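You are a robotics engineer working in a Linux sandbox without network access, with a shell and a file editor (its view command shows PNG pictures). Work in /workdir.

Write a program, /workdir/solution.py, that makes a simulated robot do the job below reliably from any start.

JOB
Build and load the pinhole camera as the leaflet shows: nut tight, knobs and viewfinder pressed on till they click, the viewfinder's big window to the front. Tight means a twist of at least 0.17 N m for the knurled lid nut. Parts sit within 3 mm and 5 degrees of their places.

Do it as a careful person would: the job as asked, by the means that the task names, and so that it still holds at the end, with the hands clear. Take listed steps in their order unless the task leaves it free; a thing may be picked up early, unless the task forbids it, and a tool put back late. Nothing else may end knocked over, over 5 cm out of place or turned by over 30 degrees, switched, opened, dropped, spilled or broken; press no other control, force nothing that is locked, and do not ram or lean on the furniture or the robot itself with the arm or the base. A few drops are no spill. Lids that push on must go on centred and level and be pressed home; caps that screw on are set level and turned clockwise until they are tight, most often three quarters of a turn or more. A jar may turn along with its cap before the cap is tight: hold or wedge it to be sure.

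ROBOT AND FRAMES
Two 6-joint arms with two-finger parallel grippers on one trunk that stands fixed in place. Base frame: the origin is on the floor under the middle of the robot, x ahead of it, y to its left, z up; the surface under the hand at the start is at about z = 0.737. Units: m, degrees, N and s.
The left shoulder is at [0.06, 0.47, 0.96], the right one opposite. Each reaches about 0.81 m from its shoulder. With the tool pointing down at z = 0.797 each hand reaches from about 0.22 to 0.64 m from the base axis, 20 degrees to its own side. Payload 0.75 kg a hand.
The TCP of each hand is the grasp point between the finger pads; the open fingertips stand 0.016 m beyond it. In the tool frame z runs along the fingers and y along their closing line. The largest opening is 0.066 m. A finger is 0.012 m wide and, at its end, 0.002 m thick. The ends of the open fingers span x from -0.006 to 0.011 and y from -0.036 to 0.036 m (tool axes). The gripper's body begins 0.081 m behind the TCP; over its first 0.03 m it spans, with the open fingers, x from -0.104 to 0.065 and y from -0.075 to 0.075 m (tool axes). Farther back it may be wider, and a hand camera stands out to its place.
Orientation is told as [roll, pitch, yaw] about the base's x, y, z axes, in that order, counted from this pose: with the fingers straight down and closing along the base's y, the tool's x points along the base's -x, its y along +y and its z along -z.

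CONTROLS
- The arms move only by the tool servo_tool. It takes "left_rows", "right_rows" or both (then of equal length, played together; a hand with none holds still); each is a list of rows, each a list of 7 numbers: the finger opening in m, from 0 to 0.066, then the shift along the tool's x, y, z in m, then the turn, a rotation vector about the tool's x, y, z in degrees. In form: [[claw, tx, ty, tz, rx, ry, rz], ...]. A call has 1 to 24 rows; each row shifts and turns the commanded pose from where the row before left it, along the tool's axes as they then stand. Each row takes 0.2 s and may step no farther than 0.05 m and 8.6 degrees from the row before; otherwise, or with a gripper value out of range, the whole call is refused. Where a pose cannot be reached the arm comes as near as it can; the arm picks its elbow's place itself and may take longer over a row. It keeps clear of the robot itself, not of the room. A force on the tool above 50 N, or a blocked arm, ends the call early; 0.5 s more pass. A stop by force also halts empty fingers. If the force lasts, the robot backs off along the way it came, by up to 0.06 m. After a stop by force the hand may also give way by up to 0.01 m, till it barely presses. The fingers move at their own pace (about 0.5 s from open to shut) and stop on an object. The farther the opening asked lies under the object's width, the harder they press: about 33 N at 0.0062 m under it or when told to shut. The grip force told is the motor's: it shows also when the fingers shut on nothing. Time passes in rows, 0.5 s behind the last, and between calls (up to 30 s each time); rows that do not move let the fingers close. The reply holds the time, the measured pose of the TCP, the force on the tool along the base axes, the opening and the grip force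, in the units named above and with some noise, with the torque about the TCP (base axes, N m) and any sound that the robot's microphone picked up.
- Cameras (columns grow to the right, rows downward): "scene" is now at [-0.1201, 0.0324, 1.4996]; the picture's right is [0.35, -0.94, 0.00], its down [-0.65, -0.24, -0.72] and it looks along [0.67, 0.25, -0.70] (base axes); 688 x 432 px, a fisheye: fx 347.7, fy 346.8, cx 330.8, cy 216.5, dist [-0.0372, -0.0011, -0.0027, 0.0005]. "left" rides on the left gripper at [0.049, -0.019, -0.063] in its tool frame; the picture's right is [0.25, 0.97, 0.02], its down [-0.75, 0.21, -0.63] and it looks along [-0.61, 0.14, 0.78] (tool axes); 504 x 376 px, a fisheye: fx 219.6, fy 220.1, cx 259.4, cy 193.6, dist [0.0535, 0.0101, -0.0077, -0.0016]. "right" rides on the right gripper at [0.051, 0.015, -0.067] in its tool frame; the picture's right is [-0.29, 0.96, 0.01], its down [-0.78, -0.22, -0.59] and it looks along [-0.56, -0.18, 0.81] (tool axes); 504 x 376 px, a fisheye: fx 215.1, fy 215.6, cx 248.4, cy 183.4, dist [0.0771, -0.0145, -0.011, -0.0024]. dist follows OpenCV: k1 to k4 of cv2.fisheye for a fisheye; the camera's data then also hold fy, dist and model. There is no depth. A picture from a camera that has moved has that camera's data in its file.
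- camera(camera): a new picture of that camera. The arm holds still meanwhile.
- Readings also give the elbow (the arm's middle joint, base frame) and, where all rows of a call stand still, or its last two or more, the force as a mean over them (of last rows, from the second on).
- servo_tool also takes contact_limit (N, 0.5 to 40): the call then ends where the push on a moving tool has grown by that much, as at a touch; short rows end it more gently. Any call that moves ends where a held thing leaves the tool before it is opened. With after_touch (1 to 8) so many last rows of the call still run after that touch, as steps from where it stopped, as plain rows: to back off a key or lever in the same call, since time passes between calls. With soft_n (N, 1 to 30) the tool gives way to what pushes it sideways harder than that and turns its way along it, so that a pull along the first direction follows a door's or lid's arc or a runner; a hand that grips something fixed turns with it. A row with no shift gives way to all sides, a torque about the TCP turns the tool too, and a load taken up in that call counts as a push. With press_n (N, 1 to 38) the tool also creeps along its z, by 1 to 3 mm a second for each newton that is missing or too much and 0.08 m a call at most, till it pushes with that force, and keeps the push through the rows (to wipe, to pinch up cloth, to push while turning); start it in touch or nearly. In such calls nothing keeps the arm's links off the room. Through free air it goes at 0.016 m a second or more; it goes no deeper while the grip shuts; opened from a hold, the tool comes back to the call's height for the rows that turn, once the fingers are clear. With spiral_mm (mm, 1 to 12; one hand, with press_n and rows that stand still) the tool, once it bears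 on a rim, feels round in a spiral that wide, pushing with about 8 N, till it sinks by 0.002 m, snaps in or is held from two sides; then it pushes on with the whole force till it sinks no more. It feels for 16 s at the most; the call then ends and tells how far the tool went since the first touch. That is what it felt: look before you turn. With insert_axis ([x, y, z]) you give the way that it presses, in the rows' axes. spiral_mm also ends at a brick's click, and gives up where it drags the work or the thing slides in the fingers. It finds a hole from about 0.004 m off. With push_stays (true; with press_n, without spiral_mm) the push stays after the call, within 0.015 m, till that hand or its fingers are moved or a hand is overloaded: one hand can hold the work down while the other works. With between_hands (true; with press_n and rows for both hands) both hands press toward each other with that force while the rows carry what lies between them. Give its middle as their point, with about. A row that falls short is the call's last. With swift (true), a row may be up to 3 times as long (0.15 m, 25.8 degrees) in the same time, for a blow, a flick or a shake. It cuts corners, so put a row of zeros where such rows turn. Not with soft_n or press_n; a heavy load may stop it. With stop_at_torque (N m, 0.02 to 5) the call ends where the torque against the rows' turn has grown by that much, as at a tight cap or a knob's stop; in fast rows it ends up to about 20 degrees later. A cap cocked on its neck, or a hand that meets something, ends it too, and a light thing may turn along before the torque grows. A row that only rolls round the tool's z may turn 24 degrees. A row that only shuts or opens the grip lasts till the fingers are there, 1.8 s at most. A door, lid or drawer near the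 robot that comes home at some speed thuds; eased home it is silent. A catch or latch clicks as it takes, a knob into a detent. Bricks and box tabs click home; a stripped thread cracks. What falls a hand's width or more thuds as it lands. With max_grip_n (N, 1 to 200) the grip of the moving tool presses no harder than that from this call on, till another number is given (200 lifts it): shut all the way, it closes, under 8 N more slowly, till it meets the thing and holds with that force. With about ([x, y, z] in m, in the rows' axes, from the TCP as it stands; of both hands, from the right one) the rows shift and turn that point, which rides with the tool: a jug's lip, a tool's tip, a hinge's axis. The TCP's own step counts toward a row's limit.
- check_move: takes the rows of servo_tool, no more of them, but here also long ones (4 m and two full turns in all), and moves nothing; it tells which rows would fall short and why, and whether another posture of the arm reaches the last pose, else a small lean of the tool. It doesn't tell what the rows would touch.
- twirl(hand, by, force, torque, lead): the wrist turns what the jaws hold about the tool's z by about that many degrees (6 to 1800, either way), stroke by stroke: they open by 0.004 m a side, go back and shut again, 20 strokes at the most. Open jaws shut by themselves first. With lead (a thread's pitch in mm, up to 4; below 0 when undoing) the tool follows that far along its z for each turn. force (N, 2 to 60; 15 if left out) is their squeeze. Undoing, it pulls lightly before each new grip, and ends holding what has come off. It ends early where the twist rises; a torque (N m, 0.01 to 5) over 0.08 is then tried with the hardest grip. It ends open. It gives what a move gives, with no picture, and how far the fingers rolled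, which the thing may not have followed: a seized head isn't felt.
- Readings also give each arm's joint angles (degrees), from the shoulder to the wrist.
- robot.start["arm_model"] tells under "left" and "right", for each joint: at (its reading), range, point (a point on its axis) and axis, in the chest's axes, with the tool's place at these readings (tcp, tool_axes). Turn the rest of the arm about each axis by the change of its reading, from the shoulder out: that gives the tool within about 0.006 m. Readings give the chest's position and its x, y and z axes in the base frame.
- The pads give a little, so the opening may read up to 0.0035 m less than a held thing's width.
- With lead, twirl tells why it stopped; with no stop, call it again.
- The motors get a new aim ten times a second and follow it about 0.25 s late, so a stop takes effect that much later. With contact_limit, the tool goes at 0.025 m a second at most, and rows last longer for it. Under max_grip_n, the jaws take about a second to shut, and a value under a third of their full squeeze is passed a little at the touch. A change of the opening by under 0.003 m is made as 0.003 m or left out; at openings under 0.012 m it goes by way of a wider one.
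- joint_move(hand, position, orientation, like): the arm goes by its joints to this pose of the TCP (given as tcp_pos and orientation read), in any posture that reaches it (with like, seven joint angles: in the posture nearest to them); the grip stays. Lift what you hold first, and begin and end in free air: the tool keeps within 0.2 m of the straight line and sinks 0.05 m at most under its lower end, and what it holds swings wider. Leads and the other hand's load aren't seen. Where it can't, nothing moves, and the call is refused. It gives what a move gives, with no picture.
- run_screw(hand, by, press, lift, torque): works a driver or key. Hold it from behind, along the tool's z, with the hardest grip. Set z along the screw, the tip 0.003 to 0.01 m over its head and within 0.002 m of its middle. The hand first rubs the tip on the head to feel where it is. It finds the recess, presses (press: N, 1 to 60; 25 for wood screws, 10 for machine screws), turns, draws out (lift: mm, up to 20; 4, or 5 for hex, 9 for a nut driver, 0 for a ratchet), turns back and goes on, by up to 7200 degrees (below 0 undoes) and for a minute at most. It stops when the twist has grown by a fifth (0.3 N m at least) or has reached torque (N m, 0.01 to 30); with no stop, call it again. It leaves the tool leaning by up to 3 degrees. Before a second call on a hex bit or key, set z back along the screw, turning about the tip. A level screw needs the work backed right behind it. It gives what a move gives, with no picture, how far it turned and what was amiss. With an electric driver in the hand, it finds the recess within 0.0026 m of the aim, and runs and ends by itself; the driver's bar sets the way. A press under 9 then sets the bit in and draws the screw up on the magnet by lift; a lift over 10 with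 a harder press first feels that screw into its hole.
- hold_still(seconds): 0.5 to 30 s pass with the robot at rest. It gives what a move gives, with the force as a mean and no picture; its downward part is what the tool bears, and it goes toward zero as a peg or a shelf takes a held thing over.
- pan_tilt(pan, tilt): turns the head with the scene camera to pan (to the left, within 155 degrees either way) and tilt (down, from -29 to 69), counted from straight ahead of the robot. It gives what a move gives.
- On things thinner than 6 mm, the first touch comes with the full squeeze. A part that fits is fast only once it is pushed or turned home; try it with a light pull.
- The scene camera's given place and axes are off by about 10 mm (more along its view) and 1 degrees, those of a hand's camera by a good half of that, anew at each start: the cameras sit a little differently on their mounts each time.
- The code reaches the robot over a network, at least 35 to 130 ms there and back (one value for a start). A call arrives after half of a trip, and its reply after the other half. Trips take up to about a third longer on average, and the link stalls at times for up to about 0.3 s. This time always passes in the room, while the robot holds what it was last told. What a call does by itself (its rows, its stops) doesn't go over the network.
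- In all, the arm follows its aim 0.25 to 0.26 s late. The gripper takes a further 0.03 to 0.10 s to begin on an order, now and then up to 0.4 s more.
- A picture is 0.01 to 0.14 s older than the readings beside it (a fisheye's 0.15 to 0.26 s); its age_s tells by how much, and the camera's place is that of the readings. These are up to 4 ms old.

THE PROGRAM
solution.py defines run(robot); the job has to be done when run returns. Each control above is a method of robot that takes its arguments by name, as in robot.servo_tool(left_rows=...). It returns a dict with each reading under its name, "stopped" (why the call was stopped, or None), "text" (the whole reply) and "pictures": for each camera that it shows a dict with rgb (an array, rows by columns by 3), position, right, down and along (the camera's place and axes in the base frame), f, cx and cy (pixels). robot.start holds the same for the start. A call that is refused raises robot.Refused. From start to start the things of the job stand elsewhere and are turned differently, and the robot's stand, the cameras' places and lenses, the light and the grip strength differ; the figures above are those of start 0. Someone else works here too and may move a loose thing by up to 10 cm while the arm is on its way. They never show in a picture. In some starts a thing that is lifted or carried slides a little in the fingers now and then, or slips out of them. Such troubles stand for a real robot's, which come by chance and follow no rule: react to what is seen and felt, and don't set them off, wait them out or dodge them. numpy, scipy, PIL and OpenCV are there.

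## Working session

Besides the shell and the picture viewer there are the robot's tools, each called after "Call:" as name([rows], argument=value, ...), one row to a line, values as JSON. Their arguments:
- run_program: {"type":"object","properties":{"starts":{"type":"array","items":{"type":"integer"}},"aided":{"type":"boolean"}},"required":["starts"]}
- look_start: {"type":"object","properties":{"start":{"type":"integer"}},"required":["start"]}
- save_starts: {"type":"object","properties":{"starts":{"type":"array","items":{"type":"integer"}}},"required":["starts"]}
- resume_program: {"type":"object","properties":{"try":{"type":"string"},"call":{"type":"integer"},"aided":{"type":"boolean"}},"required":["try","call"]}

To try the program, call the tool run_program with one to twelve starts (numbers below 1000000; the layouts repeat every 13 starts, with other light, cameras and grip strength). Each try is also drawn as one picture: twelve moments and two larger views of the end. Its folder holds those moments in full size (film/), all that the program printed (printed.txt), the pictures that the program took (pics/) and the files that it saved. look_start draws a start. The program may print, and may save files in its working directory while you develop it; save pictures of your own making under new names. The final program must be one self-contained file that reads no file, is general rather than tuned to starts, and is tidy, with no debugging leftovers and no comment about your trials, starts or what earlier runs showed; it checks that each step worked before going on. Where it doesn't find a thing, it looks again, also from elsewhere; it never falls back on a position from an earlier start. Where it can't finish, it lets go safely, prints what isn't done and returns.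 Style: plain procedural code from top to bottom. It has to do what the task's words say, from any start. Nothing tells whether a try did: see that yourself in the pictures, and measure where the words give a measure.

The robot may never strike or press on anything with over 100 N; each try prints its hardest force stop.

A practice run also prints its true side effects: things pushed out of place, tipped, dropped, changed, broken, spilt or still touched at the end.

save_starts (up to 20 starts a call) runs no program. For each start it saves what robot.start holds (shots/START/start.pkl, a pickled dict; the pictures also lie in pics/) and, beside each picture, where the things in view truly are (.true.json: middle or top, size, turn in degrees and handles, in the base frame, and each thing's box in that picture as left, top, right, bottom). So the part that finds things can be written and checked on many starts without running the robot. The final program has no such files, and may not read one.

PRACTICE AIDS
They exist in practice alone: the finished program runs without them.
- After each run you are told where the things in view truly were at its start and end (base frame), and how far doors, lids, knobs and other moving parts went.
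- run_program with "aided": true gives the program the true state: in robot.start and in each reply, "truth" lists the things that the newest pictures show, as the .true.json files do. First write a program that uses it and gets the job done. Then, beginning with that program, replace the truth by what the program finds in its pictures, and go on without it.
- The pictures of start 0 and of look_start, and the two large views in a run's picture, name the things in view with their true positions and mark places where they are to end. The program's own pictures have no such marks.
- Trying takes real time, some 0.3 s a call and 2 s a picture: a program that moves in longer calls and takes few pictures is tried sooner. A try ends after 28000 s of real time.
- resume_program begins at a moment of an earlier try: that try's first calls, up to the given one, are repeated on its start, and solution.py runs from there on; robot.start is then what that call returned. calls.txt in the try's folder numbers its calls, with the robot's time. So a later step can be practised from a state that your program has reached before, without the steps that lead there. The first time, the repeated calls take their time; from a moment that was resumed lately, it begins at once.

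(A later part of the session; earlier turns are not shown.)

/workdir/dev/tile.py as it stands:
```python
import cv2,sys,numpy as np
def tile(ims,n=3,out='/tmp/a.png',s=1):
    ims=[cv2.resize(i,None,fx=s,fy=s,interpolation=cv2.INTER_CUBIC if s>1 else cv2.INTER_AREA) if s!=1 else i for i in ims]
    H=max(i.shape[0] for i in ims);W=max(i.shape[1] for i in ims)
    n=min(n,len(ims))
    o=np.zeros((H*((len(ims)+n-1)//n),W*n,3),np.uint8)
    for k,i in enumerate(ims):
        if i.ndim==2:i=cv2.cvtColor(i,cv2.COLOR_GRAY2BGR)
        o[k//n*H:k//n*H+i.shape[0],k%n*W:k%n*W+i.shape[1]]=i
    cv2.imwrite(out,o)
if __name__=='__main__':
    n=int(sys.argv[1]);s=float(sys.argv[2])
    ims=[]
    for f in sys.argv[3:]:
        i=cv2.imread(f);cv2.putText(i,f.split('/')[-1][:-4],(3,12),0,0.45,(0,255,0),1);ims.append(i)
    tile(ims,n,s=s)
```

```bash
cd /workdir && cat src/g_find.py
```

```text
# ---------------------------------------------------------------- recognising things in pictures

UPRIGHT, UPSIDE_DOWN = np.eye(4), turn(X * np.pi)
ON_FRONT, ON_BACK, ON_LEFT, ON_RIGHT = (turn(axis * np.pi / 2) for axis in (X, -X, Y, -Y))
RESTS = {       # how each thing may lie on the table, the likeliest way first
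    "body": [UPRIGHT, ON_BACK, ON_FRONT], "slide holder": [UPRIGHT], "knob holder": [UPRIGHT], "lid": [UPRIGHT],
    "film": [UPRIGHT, ON_FRONT], "spool": [UPRIGHT, ON_FRONT], "nut": [UPRIGHT, ON_FRONT],
    "knob": [UPSIDE_DOWN, ON_FRONT, turn(X * 64 * DEG)], "second knob": [UPSIDE_DOWN, ON_FRONT, turn(X * 64 * DEG)],
    "finder": [UPRIGHT, ON_LEFT, ON_RIGHT, UPSIDE_DOWN, ON_FRONT, ON_BACK],
    "mask": [ON_BACK], "plate": [ON_BACK], "shutter": [ON_BACK, turn(X * 84.5 * DEG)],
}
ROUND = ("film", "spool", "nut", "knob", "second knob")
SLIDES = ("mask", "plate", "shutter")
REELS = ("film", "spool")
KNOBS = ("knob", "second knob")
NESTS = {       # what each holder may hold, and where (mm)
    "slide holder": (SLIDES, [(0, -44, 4), (0, 0, 4), (0, 44, 4)]), "knob holder": (KNOBS, [(-22.3, 0, 4), (22.3, 0, 4)]),
}
LEAFLET_INK = [(-0.17, 0.685, 0.29, 0.025, 0.45), (-0.34, 0.065, 0.1, 0.035, 0.3), (-0.06, 0.12, 0.11, 0.07, 0.6), (0.3, 0.12, 0.165, 0.06, 0.5)]
LEAFLET_INK += [(-0.355 + 0.24 * (k % 4), 0.515 - 0.215 * (k // 4), 0.09, 0.055, ink)   # middle and half size in widths, darkness
                for k, ink in enumerate((0.7, 0.4, 0.4, 0.4, 0.4, 0.4, 0.25, 0.3))]
LEAFLET_LEAN = turn(-X * 30 * DEG)


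def find_leaflet(job, views):
    """Place the leaflet, which the arms must keep off, by the pattern of its pictures."""
    u, v = np.mgrid[-0.48:0.49:0.04, 0.015:0.72:0.04].reshape(2, -1)
    ink = sum(dark * np.clip(0.5 + np.minimum(a - np.abs(u - x), b - np.abs(v - y)) / 0.04, 0, 1) for x, y, a, b, dark in LEAFLET_INK)
    board = apply(LEAFLET_LEAN, np.column_stack([u, 0 * u, v]))
    darkness = []
    for view in views:
        light = cv2.GaussianBlur(view["image"].min(2), (0, 0), 2.5) + 0.05
        darkness.append(1 - light / cv2.blur(ndimage.maximum_filter(light, 35), (35, 35)))

    def likeness(guesses):
        x, y, yaw, width = guesses.T[..., None]
        flat = x + 1j * y + np.exp(1j * yaw) * width * (board[:, 0] + 1j * board[:, 1])
        points = np.stack([flat.real, flat.imag, job["table"] + width * board[:, 2]], -1)
        total = 0
        for view, dark in zip(views, darkness):
            pixels = project(view, points)
            seen = np.minimum(sample(dark, pixels), 0.6) - ink.mean()
            total += np.sum(sample(view["free"], pixels) * seen * (ink - ink.mean()), 1) * (0.3 if view["camera"] == "scene" else 1)
        return total

    spread = np.array([0.015, 0.015, 5 * DEG, 0.015])
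    guesses = job["dice"].uniform((0.6, -0.3, -130 * DEG, 0.37), (0.95, 0.3, -50 * DEG, 0.47), (8000, 4))
    if "leaflet" in job["places"]:
        guesses = job["leaflet"] + job["dice"].normal(size=(800, 4)) * spread
    for shrink in (1, 0.6, 0.35, 0.2, 0.1):
        best = guesses[np.argsort(-likeness(guesses))[:int(40 * shrink)]]
        guesses = np.repeat(best, 25, 0) + job["dice"].normal(size=(25 * len(best), 4)) * spread * shrink
    job["leaflet"] = x, y, yaw, _ = best[0]
    job["places"]["leaflet"] = shift(x, y, job["table"]) @ turn(Z * yaw) @ LEAFLET_LEAN
    set_scale(job, job["scale"])


def tones(colours):
    """Brightness and two colour ratios, as logarithms."""
    logs = np.log(np.maximum(colours, 0) + 0.06)
    return np.stack([logs.mean(-1), logs[..., 0] - logs[..., 1], logs[..., 1] - logs[..., 2]], -1)


def standing_out(view):
    """For each pixel, from 0 to 1: how surely it is other than the bare table, and how sharp an edge runs through it."""
    if "stands_out" not in view:
        tone = tones(cv2.GaussianBlur(view["image"], (0, 0), 1.0))
        bare = (view["free"] > 0) & (np.abs(tone) < (0.7, 0.08, 0.08)).all(2)
        for _ in range(3):
            sums = cv2.GaussianBlur(np.dstack([tone * bare[..., None], bare]).astype(np.float32), (0, 0), 16)
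            ground = sums[..., :3] / (sums[..., 3:] + 1e-4)
            differs = np.linalg.norm((tone - ground) / (0.2, 0.08, 0.08), axis=2)
            bare &= tone[..., 0] > ground[..., 0] - 0.08
        slope = np.hypot(*np.gradient(tone[..., 0] - cv2.GaussianBlur(tone[..., 0], (0, 0), 3)))
        sharp = slope / max(3.5 * np.median(slope[bare]), 0.01) - 1
        view["stands_out"] = np.clip([1.25 * (differs - 0.6), 2 * sharp], 0, 1).astype(np.float32)
    return view["stands_out"]


def filled_in(image, radius):
    """An image with its dark patches of up to a radius (in pixels) filled."""
    return cv2.morphologyEx(image, cv2.MORPH_CLOSE, cv2.getStructuringElement(cv2.MORPH_ELLIPSE, (int(radius) * 2 + 1,) * 2))


def patch_gains(job, view, name, point, cell, count):
    """For a square of a view round a point: its rays, and per paint how much better it explains them than what is known."""
    eye = view["pose"][:3, 3]
    across = unit(np.cross(point - eye, view["pose"][:3, 1]))
    steps = np.arange(-count, count + 1)[:, None] * cell
    points = point + steps * across + steps[:, None] * unit(np.cross(point - eye, across))
    pixels = project(view, points)
    alike = np.exp(-0.5 * np.sum(((tones(sample(view["image"], pixels)) - tones(COLOURS)[:, None, None]) / TONE_SPREADS[:, None, None]) ** 2, -1))
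    light = sample(view["image"], pixels).mean(2) + 0.02
    alike[BLACK] = np.maximum(alike[BLACK], light < 0.16)
    thing, sharp = (sample(layer, pixels) for layer in standing_out(view))
    gains = thing * (1.1 + alike) - 1
    gains[CHROME] = filled_in(sharp, 0.008 / cell) * 1.4 * alike[CHROME] - 0.6                  # chrome shows by its edges
    gains[BLACK] = np.minimum(gains[BLACK], 2.6 - 3.3 * light / filled_in(light, 0.02 / cell))   # a wide shade is not black
    depth, paint, _ = (a.reshape(thing.shape) for a in cast_all(view, surroundings(job, name), pixels.reshape(-1, 2)))
    gains = np.where(np.isfinite(depth), alike - np.take_along_axis(alike, paint[None], 0) - 0.2, gains)
    in_sight = sample(view["free"], pixels) * (depth > length(point - eye) - 0.01)
    return unit(points - eye), (gains * in_sight * cell ** 2).astype(np.float32)


def colour_fit(job, views, name, pose):
    """The area (m2) of the pictures that a thing at a pose explains by its colours, less the area that speaks against it."""
    shape, total = job["shapes"][name], 0.0
    for view in views:
        ways, gains = patch_gains(job, view, name, apply(pose, shape["middle"]), shape["radius"] / 45, 45)
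        paint = cast(shape, apply(inv(pose), view["pose"][:3, 3]), ways.reshape(-1, 3) @ pose[:3, :3])[1].reshape(1, 91, 91)
        total += float(np.sum(np.take_along_axis(gains, paint, 0) * (paint >= 0)))
    return total


def colour_matches(job, view, name, rest, spot, spread):
    """For each heading, the place near a spot where a thing that rests one way best explains a view, as (area, pose), best first."""
    shape, eye = job["shapes"][name], view["pose"][:3, 3]
    rest = rest @ shift(-shape["middle"])
    point = np.append(spot[:2], job["table"] - apply(rest, shape["edge_points"])[:, 2].min() + shape["low"][2])
    spare = int(spread / shape["radius"] * 18) + 1
    ways, gains = patch_gains(job, view, name, point, shape["radius"] / 18, 18 + spare)
    matches = []
    for yaw in range(0, 360, 360 if name in ROUND and abs(rest[2, 2]) > 0.9 else 12):
        pose = shift(point) @ turn(Z * yaw * DEG) @ rest
        paint = cast(shape, apply(inv(pose), eye), ways[spare:-spare, spare:-spare].reshape(-1, 3) @ pose[:3, :3])[1].reshape(37, 37)
        areas = sum(cv2.matchTemplate(gains[k], (paint == k).astype(np.float32), cv2.TM_CCORR) for k in {0, *paint[paint >= 0]})
        row, column = np.unravel_index(areas.argmax(), areas.shape)
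        way = ways[row + 18, column + 18]
        matches.append((float(areas.max()), shift(eye + way * (point[2] - eye[2]) / way[2] - point) @ pose))
    return sorted(matches, key=lambda match: -match[0])


def spun(pose, angle):
    """A pose turned about the upright through its origin."""
    return moved(pose, np.append(0 * X, angle * Z))


def fit_resting(job, views, name, pose, spread=4):
    """Fit the outline of a thing that rests at about a pose. Adds the area that its colours explain."""
    tilt = 1.5 if name in SLIDES else 0.1
    found = refit(job, views, name, pose, freedom(pose, (spread, spread, 0.3), (tilt, tilt, 2 * spread)), 0.65, 3)
    return {**found, "area": colour_fit(job, views, name, found["pose"]) / len(views)}


def merit(found):
    return max(found["area"], 0.0) * found["share"] * (found["share"] > SEEN)


def is_possible(job, name, pose):
    """Whether a thing at a pose would keep out of the table and the other things."""
    skin = part_skin(job, name, pose)
    return min(skin[:, 2].min() - job["table"], clearance(job, skin, (name, "leaflet"))) > -6 * MM


def recognise(job, view, names, spot, spread):
    """Which of some things lies near a spot in a view, and at what pose. None if no one's outline is there."""
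    matches = []
    for name in names:
        for rank, rest in enumerate(RESTS[name]):
            area, pose = colour_matches(job, view, name, rest, spot, spread)[0]
            matches.append((area, 0.7 if rank or name in SLIDES else 1.0, name, rest, pose))
    most, best = 80 * MM ** 2, None
    for area, odds, name, rest, pose in sorted(matches, key=lambda match: -match[0] * match[1])[:10]:
        if area * odds > most:
            closer = colour_matches(job, view, name, rest, apply(pose, job["shapes"][name]["middle"]), 8 * MM)
            for _, pose in closer[:20 if name == "finder" else 5]:
                found = fit_resting(job, [view], name, pose)
                if odds * merit(found) > most and is_possible(job, name, found["pose"]):
                    most, best = odds * merit(found), {**found, "name": name}
    return best


def surface_points(shape):
    """Points spread evenly over a shape's faces (counted from its middle), their outward directions and their paints."""
    grid, found = np.mgrid[-1:1:90j, -1:1:90j].reshape(2, -1).T * shape["radius"], []
    for out in np.vstack([np.eye(3), -np.eye(3)]):
        ways = unit(grid @ np.array([np.roll(out, 1), np.roll(out, 2)]) - 10 * out)
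        depth, paint = cast(shape, shape["middle"] + 10 * out, ways)
        found.append(np.column_stack([10 * out + ways * depth[:, None], 0 * ways + out, paint])[paint >= 0])
    found = np.random.default_rng(0).permutation(np.vstack(found))[:300]
    return found[:, :3], found[:, 3:6], found[:, 6].astype(int)


def turned_over(job, name, pose, axis):
    """A thing's pose after half a turn about one of its own axes through its middle."""
    middle = job["shapes"][name]["middle"] * (1, 0, 1) if name != "lid" else job["scale"] * LID / 2 * MM * Z
    return pose @ shift(middle) @ turn(axis * np.pi) @ shift(-middle)


def likely_poses(job, views, name, spot, spread):
    """Poses near a spot, at any tilt and height, at which a thing best explains the colours of several views."""
    shape, dice = job["shapes"][name], job["dice"]
    points, normals, paints = surface_points(shape)
    cell = (spread + shape["radius"] + 0.02) / 100
    patches = [(view["pose"][:3, 3], *patch_gains(job, view, name, spot, cell, 100)) for view in views]
    places, turns, broods = spot + dice.uniform((-1, -1, -0.3), (1, 1, 0.7), (8000, 3)) * spread, Rotation.random(8000, dice), 8000
    for blur, keep in zip(shape["radius"] * np.geomspace(0.2, 0.015, 16), np.geomspace(150, 8, 16).astype(int)):
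        axes = turns.as_matrix().transpose(0, 2, 1)
        spots, facings, scores = points @ axes, normals @ axes, 0
        places[:, 2] = np.maximum(places[:, 2], job["table"] - 2 * MM - spots[..., 2].min(1))
        for eye, ways, gains in patches:
            seen = (spots + places[:, None] - eye) @ unit([ways[-1, 100] - ways[0, 100], ways[100, -1] - ways[100, 0], ways[100, 100]]).T
            cells = np.clip(seen[..., :2] / seen[..., 2:] * length(spot - eye) / cell + 100.5, 0, 200).astype(int)
            soft = ndimage.gaussian_filter(ndimage.maximum_filter(gains, (1, *[int(blur / cell) + 1] * 2)), (0, blur / cell / 2, blur / cell / 2))
            scores += np.sum(soft[paints, cells[..., 0], cells[..., 1]] * np.maximum(facings @ unit(eye - places)[..., None], 0)[..., 0], 1)
        best = np.arange(broods) * (len(scores) // broods) + scores.reshape(broods, -1).argmax(1)
        best = best[np.argsort(-scores[best])[:keep]]
        poses = [frame(*axes[k], places[k]) @ shift(-shape["middle"]) for k in best]
        steps = dice.normal(size=(20 * keep, 6)) * blur * (np.arange(20 * keep) % 20 > 0)[:, None]
        places, turns, broods = places[best.repeat(20)] + steps[:, :3], Rotation.from_rotvec(1.5 * steps[:, 3:] / shape["radius"]) * turns[best.repeat(20)], keep
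    return poses


def recognise_fallen(job, views, names, spot, spread, resting):
    """Which of some things shows near a spot in several views, however it lies or leans, and at what pose. None if none does.

    A resting pose that one of the views gave is kept unless another pose fits clearly better."""
    fits = [(1.2, resting["name"], fit_resting(job, views, resting["name"], resting["pose"]))] if resting else []
    for name in names:
        for pose in likely_poses(job, views, name, spot, spread):
            for start in (turned_over(job, name, pose, axis) for axis in (0 * X, X, Y, Z)[:4 if name in ("shutter", "lid") else 1]):
                found = refit(job, views, name, start, freedom(start, (3, 3, 3), (6, 6, 6), job["shapes"][name]["middle"]), 0.65, 2)
                if found["share"] > SURE and is_possible(job, name, found["pose"]):
                    fits.append((1.0, name, {**found, "area": colour_fit(job, views, name, found["pose"]) / len(views)}))
    fits = [(odds * merit(found) * found["share"], {**found, "name": name}) for odds, name, found in fits if merit(found) > 60 * MM ** 2]
    return max(fits, key=lambda fit: fit[0], default=(0, None))[1]
```

```bash
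cd /workdir/runs/032_start59/pics && python3 /workdir/dev/tile.py 3 1 070_right.png 094_right.png 156_right.png 176_right.png 178_right.png 183_right.png
```

```text
(no output)
```

View /tmp/a.png

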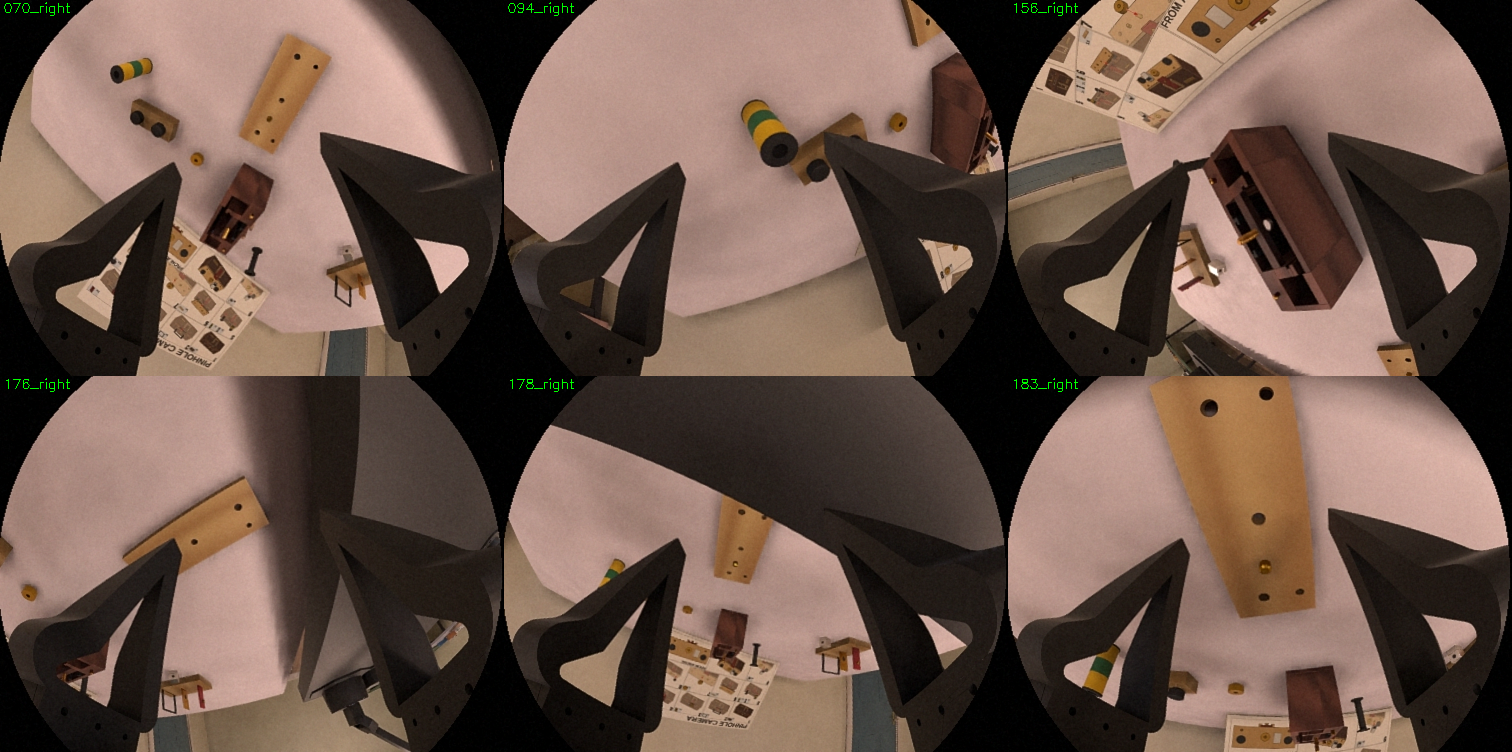

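```bash
cd /workdir && python3 - <<'E'
import glob,re,collections
import numpy as np
S=collections.defaultdict(list)
for d in sorted(glob.glob('runs/02[89]*')+glob.glob('runs/03*')):
    try: L=open(d+'/notes.txt').read().split('\n')
    except: continue
    for l in L:
        m=re.match(r'(\d+)\s+place ([a-z ]+?) ([\d.]+) ',l)
        if m: S[m.group(2)].append((float(m.group(3)),d[5:]+'@'+m.group(1)))
for k,v in S.items():
    v.sort(); a=np.array([x[0] for x in v]); print(k,len(a),np.percentile(a,[5,25,50,75]).round(2),[x for x in v if .4<x[0]<.65][:12])
E
cat src/e_look.py
```

```text
slide holder 197 [0.75 0.86 0.93 0.96] []
knob holder 105 [0.83 0.88 0.92 0.95] []
body 1196 [0.64 0.72 0.79 0.85] [(0.564, '031_start54@621'), (0.572, '031_start54@802'), (0.578, '028_start48@915'), (0.583, '028_start41@765'), (0.585, '028_start47@486'), (0.586, '028_start48@895'), (0.589, '028_start48@733'), (0.592, '028_start41@816'), (0.592, '028_start48@705'), (0.596, '028_start41@746'), (0.598, '028_start48@849'), (0.598, '028_start48@905')]
mask 48 [0.85 0.89 0.92 0.93] []
plate 45 [0.8  0.88 0.91 0.94] []
shutter 46 [0.68 0.82 0.85 0.89] [(0.585, '029_start52@284')]
film 56 [0.92 0.95 0.98 0.98] []
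spool 46 [0.9  0.95 0.97 0.99] []
lid 83 [0.49 0.9  0.94 0.96] [(0.479, '032_start59@147'), (0.546, '032_start59@1069'), (0.573, '032_start59@670')]
nut 64 [0.69 0.81 0.86 0.88] [(0.598, '029_start56@660')]
knob 40 [0.76 0.81 0.89 0.96] []
second knob 45 [0.79 0.92 0.97 0.98] []
finder 48 [0.57 0.74 0.78 0.83] [(0.476, '032_start54@962'), (0.499, '032_start54@975'), (0.503, '032_start54@948')]
# ---------------------------------------------------------------- taking pictures

OPEN = 0.066
FINGER_TIP = np.array([(-1.3, 0, 15.4), (8.5, 0, 15.4), (8.5, 2.0, 15.4), (-1.3, 2.0, 15.4)]) * MM   # y from the pad outwards
FINGER_ROOT = np.array([(-28.4, 7.6, -60), (23.7, 7.6, -60), (23.7, 35.2, -60), (-28.4, 35.2, -60)]) * MM
KNUCKLE = np.array([(-30, 7, -110), (30, 36, -34)]) * MM
FINGER_EDGES = np.array([((-1.9, 0.17, 13.69), (-21.23, 5.58, -40)), ((0.2, 0, 15.45), (7.0, 0, 15.45)),
                         ((8.73, 2.5, 14.29), (15.65, 17.57, -20))]) * MM
WORK_AREA = np.array([(0.24, -0.62), (0.86, 0.62)])


def pixel_grid(image, step=1):
    return np.dstack(np.meshgrid(np.arange(0, image.shape[1], step), np.arange(0, image.shape[0], step)))


def in_work_area(points):
    return np.all((points[..., :2] > WORK_AREA[0]) & (points[..., :2] < WORK_AREA[1]), -1)


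def finger_depth(view, mount, width):
    """How far away a hand's fingers are at each pixel (inf beside them), for a camera at a pose in the tool's frame."""
    ways = rays({**view, "pose": mount}, pixel_grid(view["rgb"], 2) + 0.5).astype(np.float32)
    depth = np.full(ways.shape[:2], np.inf)
    wedge = [(unit(np.cross(FINGER_ROOT[k] - FINGER_ROOT[k - 1], FINGER_TIP[k] - FINGER_ROOT[k])), FINGER_TIP[k]) for k in range(4)]
    wedge += [(Z, FINGER_TIP[0]), (-Z, FINGER_ROOT[0])]
    knuckle = [(sign * axis, corner) for sign, corner in zip((-1, 1), KNUCKLE) for axis in (X, Y, Z)]
    knuckle[-1] = (unit((1, 0, 0.62)), np.array([16, 0, -20]) * MM)
    knuckle.append((unit((-1, 0, 1.1)), np.array([16, 0, -20]) * MM))
    for side in ((1, 1, 1), (1, -1, 1)):
        eye = mount[:3, 3] * side - Y * width / 2
        for faces in (wedge, knuckle):
            near, far = np.full(depth.shape, 6 * MM), np.full(depth.shape, 1.0)
            for normal, point in faces:
                speed = ways @ (normal * side) + 1e-9
                meets = ((point - eye) @ normal + 0.3 * MM) / speed
                near, far = np.where(speed < 0, np.maximum(near, meets), near), np.where(speed > 0, np.minimum(far, meets), far)
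            depth = np.where(near < far, np.minimum(near, depth), depth)
    return ndimage.minimum_filter(np.kron(depth, np.ones((2, 2))), 3)[:len(view["rgb"]), :view["rgb"].shape[1]]


def make_view(job, camera, picture):
    """A picture with its camera's best known pose, in colours relative to the table, and its usable pixels."""
    view = {key: picture[key] for key in ("f", "fy", "cx", "cy", "dist", "rgb")}
    axes = Rotation.from_matrix(np.column_stack([picture["right"], picture["down"], picture["along"]])).as_matrix()
    view.update(camera=camera, table=job["table"], pose=frame(*axes.T, picture["position"]))
    rgb = view["rgb"].astype(np.float32)
    free = np.zeros(rgb.shape[:2], bool)
    free[2:-2, 2:-2] = True
    free &= np.linalg.norm(pixel_grid(rgb) - np.array(rgb.shape[1::-1]) / 2, axis=2) < rgb.shape[1] / 2 - 5
    view["fingers"] = np.full(free.shape, np.inf)
    if camera in HANDS:
        arm = job[camera]
        view.update(q=arm["q"], width=arm["width"])
        if arm["fingers_seen"]:
            view["pose"] = tool_pose(job, camera) @ arm["mount"]
            free &= np.isinf(finger_depth(view, arm["mount"], arm["width"]))
            view["fingers"] = finger_depth(view, inv(tool_pose(job, OTHER[camera])) @ view["pose"], job[OTHER[camera]]["width"])
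    table = in_work_area(on_level(view, pixel_grid(rgb, 4), job["table"])) & free[::4, ::4]
    colours = rgb[::4, ::4][table if table.sum() > 300 else free[::4, ::4]]
    brightness = colours.min(1)
    white = np.median(colours[brightness >= 0.8 * np.percentile(brightness, 93)], 0)
    view.update(image=rgb / np.maximum(white, 10), free=free.astype(np.float32))
    return view


def snap(job, camera):
    return make_view(job, camera, job["robot"].camera(camera=camera)["pictures"][camera])


# ---------------------------------------------------------------- calibration

def fit_fingers(view, mount):
    """The hand camera's pose on the tool, from the outline of the open fingers. Also gives the share found."""
    counts = (40, 8, 40)
    points = np.vstack([np.linspace(a, b, n) for (a, b), n in zip(FINGER_EDGES, counts)]) + Y * view["width"] / 2
    along = np.repeat(unit(FINGER_EDGES[:, 1] - FINGER_EDGES[:, 0]), counts, axis=0)
    inside = np.tile((0, view["width"] / 2 + 6 * MM, -5 * MM), (len(points), 1))
    points, along, inside = (np.vstack([a, a * (1, -1, 1)]) for a in (points, along, inside))
    spread = np.array([8 * MM, 8 * MM, 14 * MM, 0.4 * DEG, 0.4 * DEG, 0.4 * DEG])

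    def seen_from(change):
        return {**view, "pose": mount @ moved(np.eye(4), change * spread)}

    def pixels_and_normals(change):
        trial = seen_from(change)
        pixels = project(trial, points)
        normals = unit(project(trial, points + 1e-4 * along) - pixels)[:, ::-1] * (1, -1)
        return pixels, normals * np.sign(np.sum((pixels - project(trial, inside)) * normals, 1))[:, None]

    results = []
    for guess in np.random.default_rng(0).normal(size=(80, 3)) * np.linspace(0, 1.3, 80)[:, None]:
        change = np.append(guess, np.zeros(3))
        for reach in (40, 25, 12, 6, 3):
            pixels, normals = pixels_and_normals(change)
            place, strength = edge_peaks(view, pixels, normals, np.full((len(points), 3), 1.6), reach)
            pick = np.argmax(strength * np.exp(-(place / reach) ** 2), 1)
            place, strength = (a[np.arange(len(points)), pick] for a in (place, strength))
            goal = pixels + normals * place[:, None]
            change = least_squares(lambda c: np.append(np.sum((project(seen_from(c), points) - goal) * normals, 1) * strength, c / 2),
                                   change, loss="soft_l1", f_scale=reach / 8, max_nfev=10).x
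        results.append((float(np.mean((np.abs(place) < 0.7) & (strength > 0.2))), seen_from(change)["pose"]))
        if results[-1][0] > 0.68:
            break
    return max(results, key=lambda result: result[0])


def note_body(job, view, found):
    """Keep a sighting of the body for the calibration."""
    to_camera = np.kron(np.eye(2), view["pose"][:3, :3].T)
    seen = inv(view["pose"]) @ found["pose"]
    swing = np.eye(6)
    swing[:3, 3:] = np.cross(np.eye(3), seen[:3, 3]).T
    doubt = to_camera @ np.linalg.inv(found["information"] + np.eye(6)) @ to_camera.T
    doubt += swing @ np.diag(np.repeat([0.25 * MM, 0.06 * DEG], 3) ** 2) @ swing.T
    job["sightings"].append({"hand": view["camera"], "q": view["q"], "seen": seen, "scale": job["scale"],
                             "stand": job["stand"], "weights": np.linalg.cholesky(np.linalg.inv(doubt)).T})


def calibrate(job):
    """Fit the joints' offsets, the cameras' mounts, the kit's size and the table's height to all sightings of the body.

    Gives the misfit that is left, in units of the expected noise."""
    stands = sorted({s["stand"] for s in job["sightings"]})
    spread = np.concatenate([np.tile([*np.array([2, 0.6, 0.6, 4, 3, 4]) * DEG, *[0.5 * MM] * 3, *[0.2 * DEG] * 3], 2), [0.06, 0.03]])
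    start = []
    for stand in stands:
        s = [s for s in job["sightings"] if s["stand"] == stand][-1]
        body = tool_pose(job, s["hand"], s["q"]) @ job[s["hand"]]["mount"] @ s["seen"]
        start += [body[0, 3], body[1, 3], heading(body[:, 0])]

    def unpack(x):
        values = x[:26] * spread
        arms = {hand: (v[:6], moved(job[hand]["finger_mount"], v[6:])) for hand, v in zip(HANDS, values[:24].reshape(2, 12))}
        bodies = {stand: shift(v[0], v[1], TABLE + values[25]) @ turn(Z * v[2]) for stand, v in zip(stands, x[26:].reshape(-1, 3))}
        return arms, 1 + values[24], bodies

    def misfit(x):
        arms, scale, bodies = unpack(x)
        out = [x[:26]]
        for s in job["sightings"]:
            offsets, mount = arms[s["hand"]]
            expected = inv(arm_pose(s["hand"], s["q"] + offsets) @ mount) @ bodies[s["stand"]]
            expected[:3, 3] *= s["scale"] / scale
            out.append(s["weights"] @ gap(expected, s["seen"]))
        return np.concatenate(out)

    best = least_squares(misfit, np.concatenate([job["calibration"], start]), loss="soft_l1", f_scale=3, x_scale="jac", max_nfev=30)
    arms, scale, bodies = unpack(best.x)
    for hand in HANDS:
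        job[hand]["offsets"], job[hand]["mount"] = arms[hand]
    job.update(calibration=best.x[:26], table=bodies[stands[-1]][2, 3])
    job["places"]["body"] = bodies[stands[-1]]
    set_scale(job, scale)
    return float(np.sqrt(np.mean(best.fun ** 2)))


def set_scale(job, scale):
    """Make all shapes at the kit's size; the body's includes the parts fitted on its outside."""
    body = SOLIDS["body"] + [(axis, np.add(low, SEATS[name][0]), np.add(high, SEATS[name][0]), paint)
                             for name in job["fitted"] if name not in INSIDE for axis, low, high, paint in SOLIDS[name]]
    job.update(scale=scale, shapes={name: make_shape(solids, scale) for name, solids in {**SOLIDS, "body": body}.items()})
    job["shapes"]["leaflet"] = make_shape(box(-510, 510, -10, 30, -10, 735, "print"), job["leaflet"][3])


TABLE = 0.74
UNKNOWN_HEIGHT = 0.075          # the arms keep this far over the table while they search it


def new_job(robot):
    """Everything that the program knows about the robot and the kit."""
    job = {"robot": robot, "table": TABLE, "leaflet": (0.8, 0, 0, 0.42), "calibration": np.zeros(26), "sightings": [],
           "unknown_height": UNKNOWN_HEIGHT, "stand": 0, "places": {}, "last_seen": {}, "either_way": set(), "fitted": [],
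           "sounds": "", "dice": np.random.default_rng(0)}
    set_scale(job, 1.0)
    for hand in HANDS:
        job[hand] = {"offsets": np.zeros(6), "mount": np.eye(4), "fingers_seen": False, "claw": OPEN, "holds": None,
                     "lead": -SAG, "play": PLAY, "way": np.zeros(6)}
    take_reading(job, robot.start)
    for hand in HANDS:
        view = make_view(job, hand, robot.start["pictures"][hand])
        mount = fit_fingers(view, inv(read_pose(robot.start, hand)) @ view["pose"])[1]
        job[hand].update(mount=mount, finger_mount=mount, fingers_seen=True)
        find_aim(job, hand)
    return job
```

```bash
cd /workdir && ./n 032_54 937 1060 | cut -c1-200 | head -60; ./n 032_54 50 90 | grep -v body | cut -c1-200; ls runs/032_start54/pics/*.png | xargs -n1 basename | sort -n | tail -75 | tr '\n' ' '
```

```text
937 place body 0.703 331 [0.7 -0.3 0.5] [0.2 -0.1 -0.5]
937 FITTED second knob TRUE off [0.6 -0.7 1.5] yaw 11 tilt 0
940 way round finder [0 1]
943 way round finder [0 2]
943 fetch finder ('left', 0.27, 0)
948 place finder 0.503 508 [7.1 -2.5 -5.5] [-0.2 0.2 1.2]
953 down 1.08 [1.1 -0.1]
955 closed finder 18.3 27.6 [-1.1 0.5 -0.6]
958 fetch finder ('left', 0.47, 8)
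962 place finder 0.476 548 [-0.5 -1.2 -4.2] [-0.5 0.1 -4.4]
966 down -0.648 [0.7 -0.3]
968 closed finder 18.3 27.6 [-1.2 -0.5 1.1]
971 fetch finder ('left', 0.82, 1)
975 place finder 0.499 561 [2.1 3.6 -7] [0.1 0.7 4.8]
981 down 0.331 [-0.3 -0.6]
983 closed finder 18.1 27.6 [-0.9 -0.6 9.2]
986 fetch finder None
986 rake finder left 7.5 [-44.6 78.1 0]
992 STRAINED left [-0.8 -8.1 -4.9]
993 STRAINED left [-0.5 -9.5 -6]
993 down 5.96 [2.9 -1.1]
995 forget finder None
1017 spot [561 182 754.1] 41 1 ('finder', 0.74, 488, 1.0)
1017 survey [] []
1019 forget finder None
1041 spot [537 125 754.1] 39.3 1 ('finder', 0.69, 514, 1.0)
1041 survey [] []
1043 way round finder [1 0]
1045 way round finder [2 0]
1045 fetch finder ('left', 0.64, 0)
1049 place finder 0.853 664 [0.2 1.1 -2.5] [0.9 -0.4 -1.3]
1053 down 0.796 [0.6 -0.1]
1055 closed finder 26.9 27.6 [-0.3 0.2 0.7]
1056 seat finder left True 0
55 spot [645 -184 754.9] 148 1 ('lid', 0.98, 8089, 1.0)
60 spot [432 254 754.9] 131 1 ('slide holder', 0.85, 7531, 1.0)
62 place slide holder 0.906 208 [0 -0.3 0.3] [0.3 0.5 0.2]
62 holder moved [0.5 0.2 -0.2 0.3 0.5 -0.1]
62 nests slide holder ['mask' 'plate' 'shutter'] [103.4 0 0 0 88.7 70.9 0 0 83]
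66 spot [555 -196 754.9] 85.2 1 ('knob holder', 0.97, 2524, 1.0)
69 place knob holder 0.96 311 [0.2 0 -0.2] [0.4 -0.7 0.1]
69 holder moved [0.7 -0.1 -0.5 0.5 -0.8 0.2]
69 nests knob holder ['knob' 'second knob'] [0 101.2 0 101.2]
72 spot [483 131 754.9] 46.8 1 ('spool', 0.97, 832, 1.0)
74 spot [561 419 754.9] 46 1 ('film', 0.96, 876, 1.0)
80 spot [837 179 754.9] 71.1 2 None
82 spot [576 -79 754.9] 39.7 1 ('nut', 0.88, 399, 1.0)
85 spot [552 176 754.9] 38.7 1 ('finder', 0.57, 520, 1.0)
88 spot [393 -43 754.9] 39.2 1 ('second knob', 0.79, 403, -1.0)
88 survey [] ['WRONG shutter 7 mm 179 deg' 'WRONG finder 4 mm 89 deg']
88 move second knob right 0.0401 0.0201 right
630_right.png 632_right.png 649_right.png 652_left.png 655_left.png 664_right.png 666_left.png 670_left.png 677_right.png 681_left.png 683_left.png 685_right.png 690_left.png 714_left.png 768_left.png 818_left.png 869_left.png 885_right.png 887_right.png 900_left.png 902_left.png 916_left.png 919_right.png 922_right.png 930_left.png 932_right.png 935_right.png 949_left.png 952_right.png 954_right.png 962_right.png 965_right.png 969_left.png 972_left.png 983_right.png 985_left.png 988_left.png 1003_right.png 1006_left.png 1009_left.png 1012_left.png 1014_left.png 1026_left.png 1028_left.png 1039_left.png 1041_left.png 1065_left.png 1067_left.png 1069_left.png 1071_left.png 1074_right.png 1076_right.png 1078_right.png 1080_right.png 1084_left.png 1086_left.png 1089_left.png 1091_left.png 1093_left.png 1096_left.png 1100_right.png 1102_right.png 1104_right.png 1106_right.png 1109_left.png 1111_left.png 1113_left.png 1115_left.png 1117_left.png 1128_left.png 1131_right.png 1134_right.png 1147_left.png 1149_right.png 1152_right.png 
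```

```bash
cd /workdir && cat dev/bodyq.py dev/ed.py; cat dev/harness.py; cat build.py
```

```text
exec(open('/workdir/dev/w.py').read())
note=lambda *a:None
for d in sorted(sum([glob.glob('/workdir/runs/%s_start*'%r) for r in sys.argv[1:]],[]),key=lambda d:int(d.split('start')[-1])%13):
    D=load(d);N=D['notes']
    m=[l for l in N if 'move to' in l and 'None' not in l];c=[l for l in N if 'closed body' in l]
    if not c: continue
    job=stateat(D,int(m[0].split()[0]));hand='left' if 'left' in m[0] else 'right'
    q=stateat(D,int(c[0].split()[0]))[hand]['q']
    out=None
    choose_work_spot(job)
    for i,(bend,goal) in enumerate([(b*DEG,g) for b in (58,50,0) for g in body_goals(job) if not crowded(job,'body',g)]):
        plan=plan_grasp(job,'body',lambda hand,grasp:carrying_cost(job,hand,grasp,goal,bend))
        if plan:
            t=job['places']['body']@plan['pose'];out=(i,plan['hand'],round(plan['cost'],2),round(lean_of(t)/DEG),plan['width']/MM//1,np.round(angles_for(job,plan['hand'],t)[1:3]/DEG),np.round(angles_for(job,plan['hand'],goal@plan['pose'])[1:3]/DEG));break
    print(int(d.split('start')[-1])%13,d.split('/')[-1],m[0].split('(')[1],np.round(q[1:3]/DEG),sum('its limit' in l or 'blocked' in l for l in N),'->',out)
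import os;os.chdir('/workdir')
def sub(f,*pairs):
    s=open(f).read()
    for a,b in zip(pairs[::2],pairs[1::2]):
        assert a in s,(f,a); s=s.replace(a,b)
    open(f,'w').write(s)
def between(f,a,b,new):
    s=open(f).read();i=s.index(a);j=s.index(b,i) if b else len(s);open(f,'w').write(s[:i]+new+s[j:])

# ================= dev harness
import pickle, time, traceback, copy
np.set_printoptions(suppress=True, linewidth=200, precision=2)
NAMES = {'pinhole camera body': 'body', 'film roll': 'film', 'empty spool': 'spool', 'frame mask': 'mask', 'pinhole plate': 'plate',
         'shutter slide': 'shutter', 'camera lid': 'lid', 'knurled lid nut': 'nut', 'winding knob': 'knob', 'viewfinder': 'finder',
         'slide holder': 'slide holder', 'knob holder': 'knob holder', 'camera leaflet': 'leaflet'}
DEV = {'n': 0, 'views': [], 'calls': [], 'truth': {}, 'notes': [], 'tag': None, 'states': {}}

class Spy:
    def __init__(s, robot):
        s.r = robot; s.start = robot.start; s.Refused = robot.Refused; s.see(robot.start)
    def see(s, r):
        DEV['last_truth'] = r.get('truth')
        for t in r.get('truth') or []:
            n = NAMES.get(t['name'], t['name'])
            if n == 'knob':
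                d = {k: length(np.array(DEV['truth'][k]['centre']) - t['centre']) if k in DEV['truth'] else 0.02 for k in ('knob', 'second knob')}
                n = min(d, key=d.get)
            DEV['truth'][n] = t
    def __getattr__(s, name):
        def call(**kw):
            drop = False
            if name == 'servo_tool' and DEV.get('armed'):
                key = [k for k in kw if 'rows' in k][0]; rows = kw[key]; cum = np.cumsum([length(np.array(x[1:4])) for x in rows])
                if rows[0][0] == 0 and cum[-1] > 0.1:
                    k = min(15, int(np.searchsorted(cum, RNG.uniform(0.02, 0.17))))
                    kw = {key: rows[:k + 1] + [[min(0.066, DEV['armed'][1] + 0.014)] + [0] * 6] * 4 + [[0] * 7] * 4}; drop = True
            r = getattr(s.r, name)(**kw); DEV['n'] += 1; s.see(r)
            if drop:
                note('INJECTED', DEV['armed'][0], k); r = dict(r, stopped='injected'); DEV['dropped'].append(DEV.pop('armed')[0])
            DEV['calls'].append((DEV['n'], name, kw, {k: v for k, v in r.items() if k != 'pictures'}))
            odd = {k: v for k, v in r.items() if k not in s.start and 'mean force' not in k and 'joints allow' not in k and k not in ('truth', 'taken', 'stops so far')}
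            if odd: note('  REPLY', name, str(odd)[:400])
            return r
        return call

def note(*a):
    DEV['notes'].append('%d %s' % (DEV['n'], ' '.join(('%.3g' % x if isinstance(x, float) else str(x)) for x in a)))
    with open('notes.txt', 'a') as f: f.write(DEV['notes'][-1] + '\n')
    if a[0] == '  closed' and INJECT:
        DEV['armed'] = (a[1], a[3] * MM) if a[1] not in DEV['dropped'] and a[1] == DEV.get('part', 'body') and a[1] in INJECT else None
    if a[0] == 'survey' and DEV['dropped'] and DEV['last_truth'] is not None:
        n = DEV['dropped'][-1]; note('  lies', [(k, t['centre'], t['tilt']) for k, t in DEV['truth'].items() if k.endswith(n.split()[-1])])
    DEV['surveys'] = 0 if a[0] == 'FITTED' else DEV.get('surveys', 0) + (a[0] == 'survey')
    DEV['tries'] = 0 if a[0] == 'FITTED' else DEV.get('tries', 0) + (a[0] in ('fetch', 'seat', 'move', 'bring body'))
    if a[0] != 'cpu' and (DEV['surveys'] > MOST_SURVEYS or DEV['tries'] > MOST_TRIES): raise StopRun()

RNG = np.random.default_rng()
INJECT = []
DEV['dropped'] = []
_fit_part, _tighten_nut = fit_part, tighten_nut
def fit_part(job, name):
    DEV.update(part=name, surveys=0, tries=0)
    try:
        return _fit_part(job, name)
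    except StopRun:
        if not INJECT or name == 'lid': raise
        DEV.update(surveys=0, tries=0); note('SKIPPED', name)
        for h in HANDS: free_hand(job, h)
        return True
def tighten_nut(job, attempt):
    return bool(INJECT) or _tighten_nut(job, attempt)
MOST_SURVEYS = 4
MOST_TRIES = 12
class StopRun(Exception): pass
def light(job):
    return copy.deepcopy({k: v for k, v in job.items() if k not in ('robot', 'shapes', 'reading', 'views', 'overview', 'sightings')})

_make_view = make_view
def make_view(job, camera, picture):
    v = _make_view(job, camera, picture); v['n'] = DEV['n']
    st = light(job); st['sightings'] = list(job['sightings'])
    DEV['views'].append({'n': DEV['n'], 'camera': camera, 'tag': DEV['tag'], 'picture': {k: x for k, x in picture.items() if k != 'rgb'}, 'job': st, 'truth': DEV['last_truth']})
    return v

def true_pose(job, name, t=None):
    t = t or DEV['truth'][name]
    return shift(t['centre']) @ turn(Z * t['yaw'] * DEG) @ turn(X * (np.pi if t['tilt'] > 150 else 0)) @ shift(-job['shapes'][name]['middle'])

def rel_truth(job, name):
    if not DEV['last_truth']: return ''
    b = DEV['truth']['body']
    B = shift(b['centre']) @ turn(Z * b['yaw'] * DEG) @ shift(np.array([0, 4, -45.5]) * MM * job['scale'])
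    want = np.array(SEATS[name][0]) * MM * job['scale'] + job['shapes'][name]['middle']
    ts = [t for t in DEV['last_truth'] if NAMES.get(t['name']) == name.replace('second ', '')]
    if not ts: return 'unseen'
    t = min(ts, key=lambda t: length(apply(inv(B), t['centre']) - want))
    return 'TRUE off %s yaw %d tilt %d' % ((apply(inv(B), t['centre']) - want) / MM, (t['yaw'] - b['yaw'] + 180) % 360 - 180, t['tilt'])

def against_truth(job):
    out = []
    for n, P in job['places'].items():
        ts = [t for k, t in DEV['truth'].items() if k.replace('second ', '') == n.replace('second ', '') and n != 'leaflet']
        if not ts: continue
        c = apply(P, job['shapes'][n]['middle']); t = min(ts, key=lambda t: length(c - t['centre']))
        yaw = 0 if n in ROUND else wrap(heading(P[:, 0]) - t['yaw'] * DEG) / DEG
        if n in ('mask', 'plate') or n in NESTS: yaw = (yaw + 90) % 180 - 90
        if length(c - t['centre']) > .012 or abs(yaw) > 6: out.append('WRONG %s %d mm %d deg' % (n, length(c - t['centre']) / MM, yaw))
    return out

def run(robot):
    t0 = time.process_time()
    try:
        main(Spy(robot))
    except StopRun:
        pass
    except Exception:
        note('CRASH', ' | '.join(l.strip() for l in traceback.format_exc().split('\n') if '^^' not in l)[-700:])
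    note('cpu', time.process_time() - t0)
    pickle.dump(DEV, open('dev.pkl', 'wb'))

import sys,glob
src=''.join(open(f).read().rstrip('\n')+'\n\n\n' for f in sorted(glob.glob('/workdir/src/*.py')))
if len(sys.argv)>1:
    src=src.replace('def run(robot)','def main(robot)')+open('/workdir/dev/harness.py').read()
    for f in sys.argv[1:]:
        if f!='dev': src+=open(f).read()
else:
    import re
    src='\n'.join(l for l in src.split('\n') if not re.match(r'\s*note\(',l)).rstrip('\n')+'\n'
compile(src,'solution.py','exec')
open('/workdir/solution.py','w').write(src);print(src.count('\n'),'lines')
```

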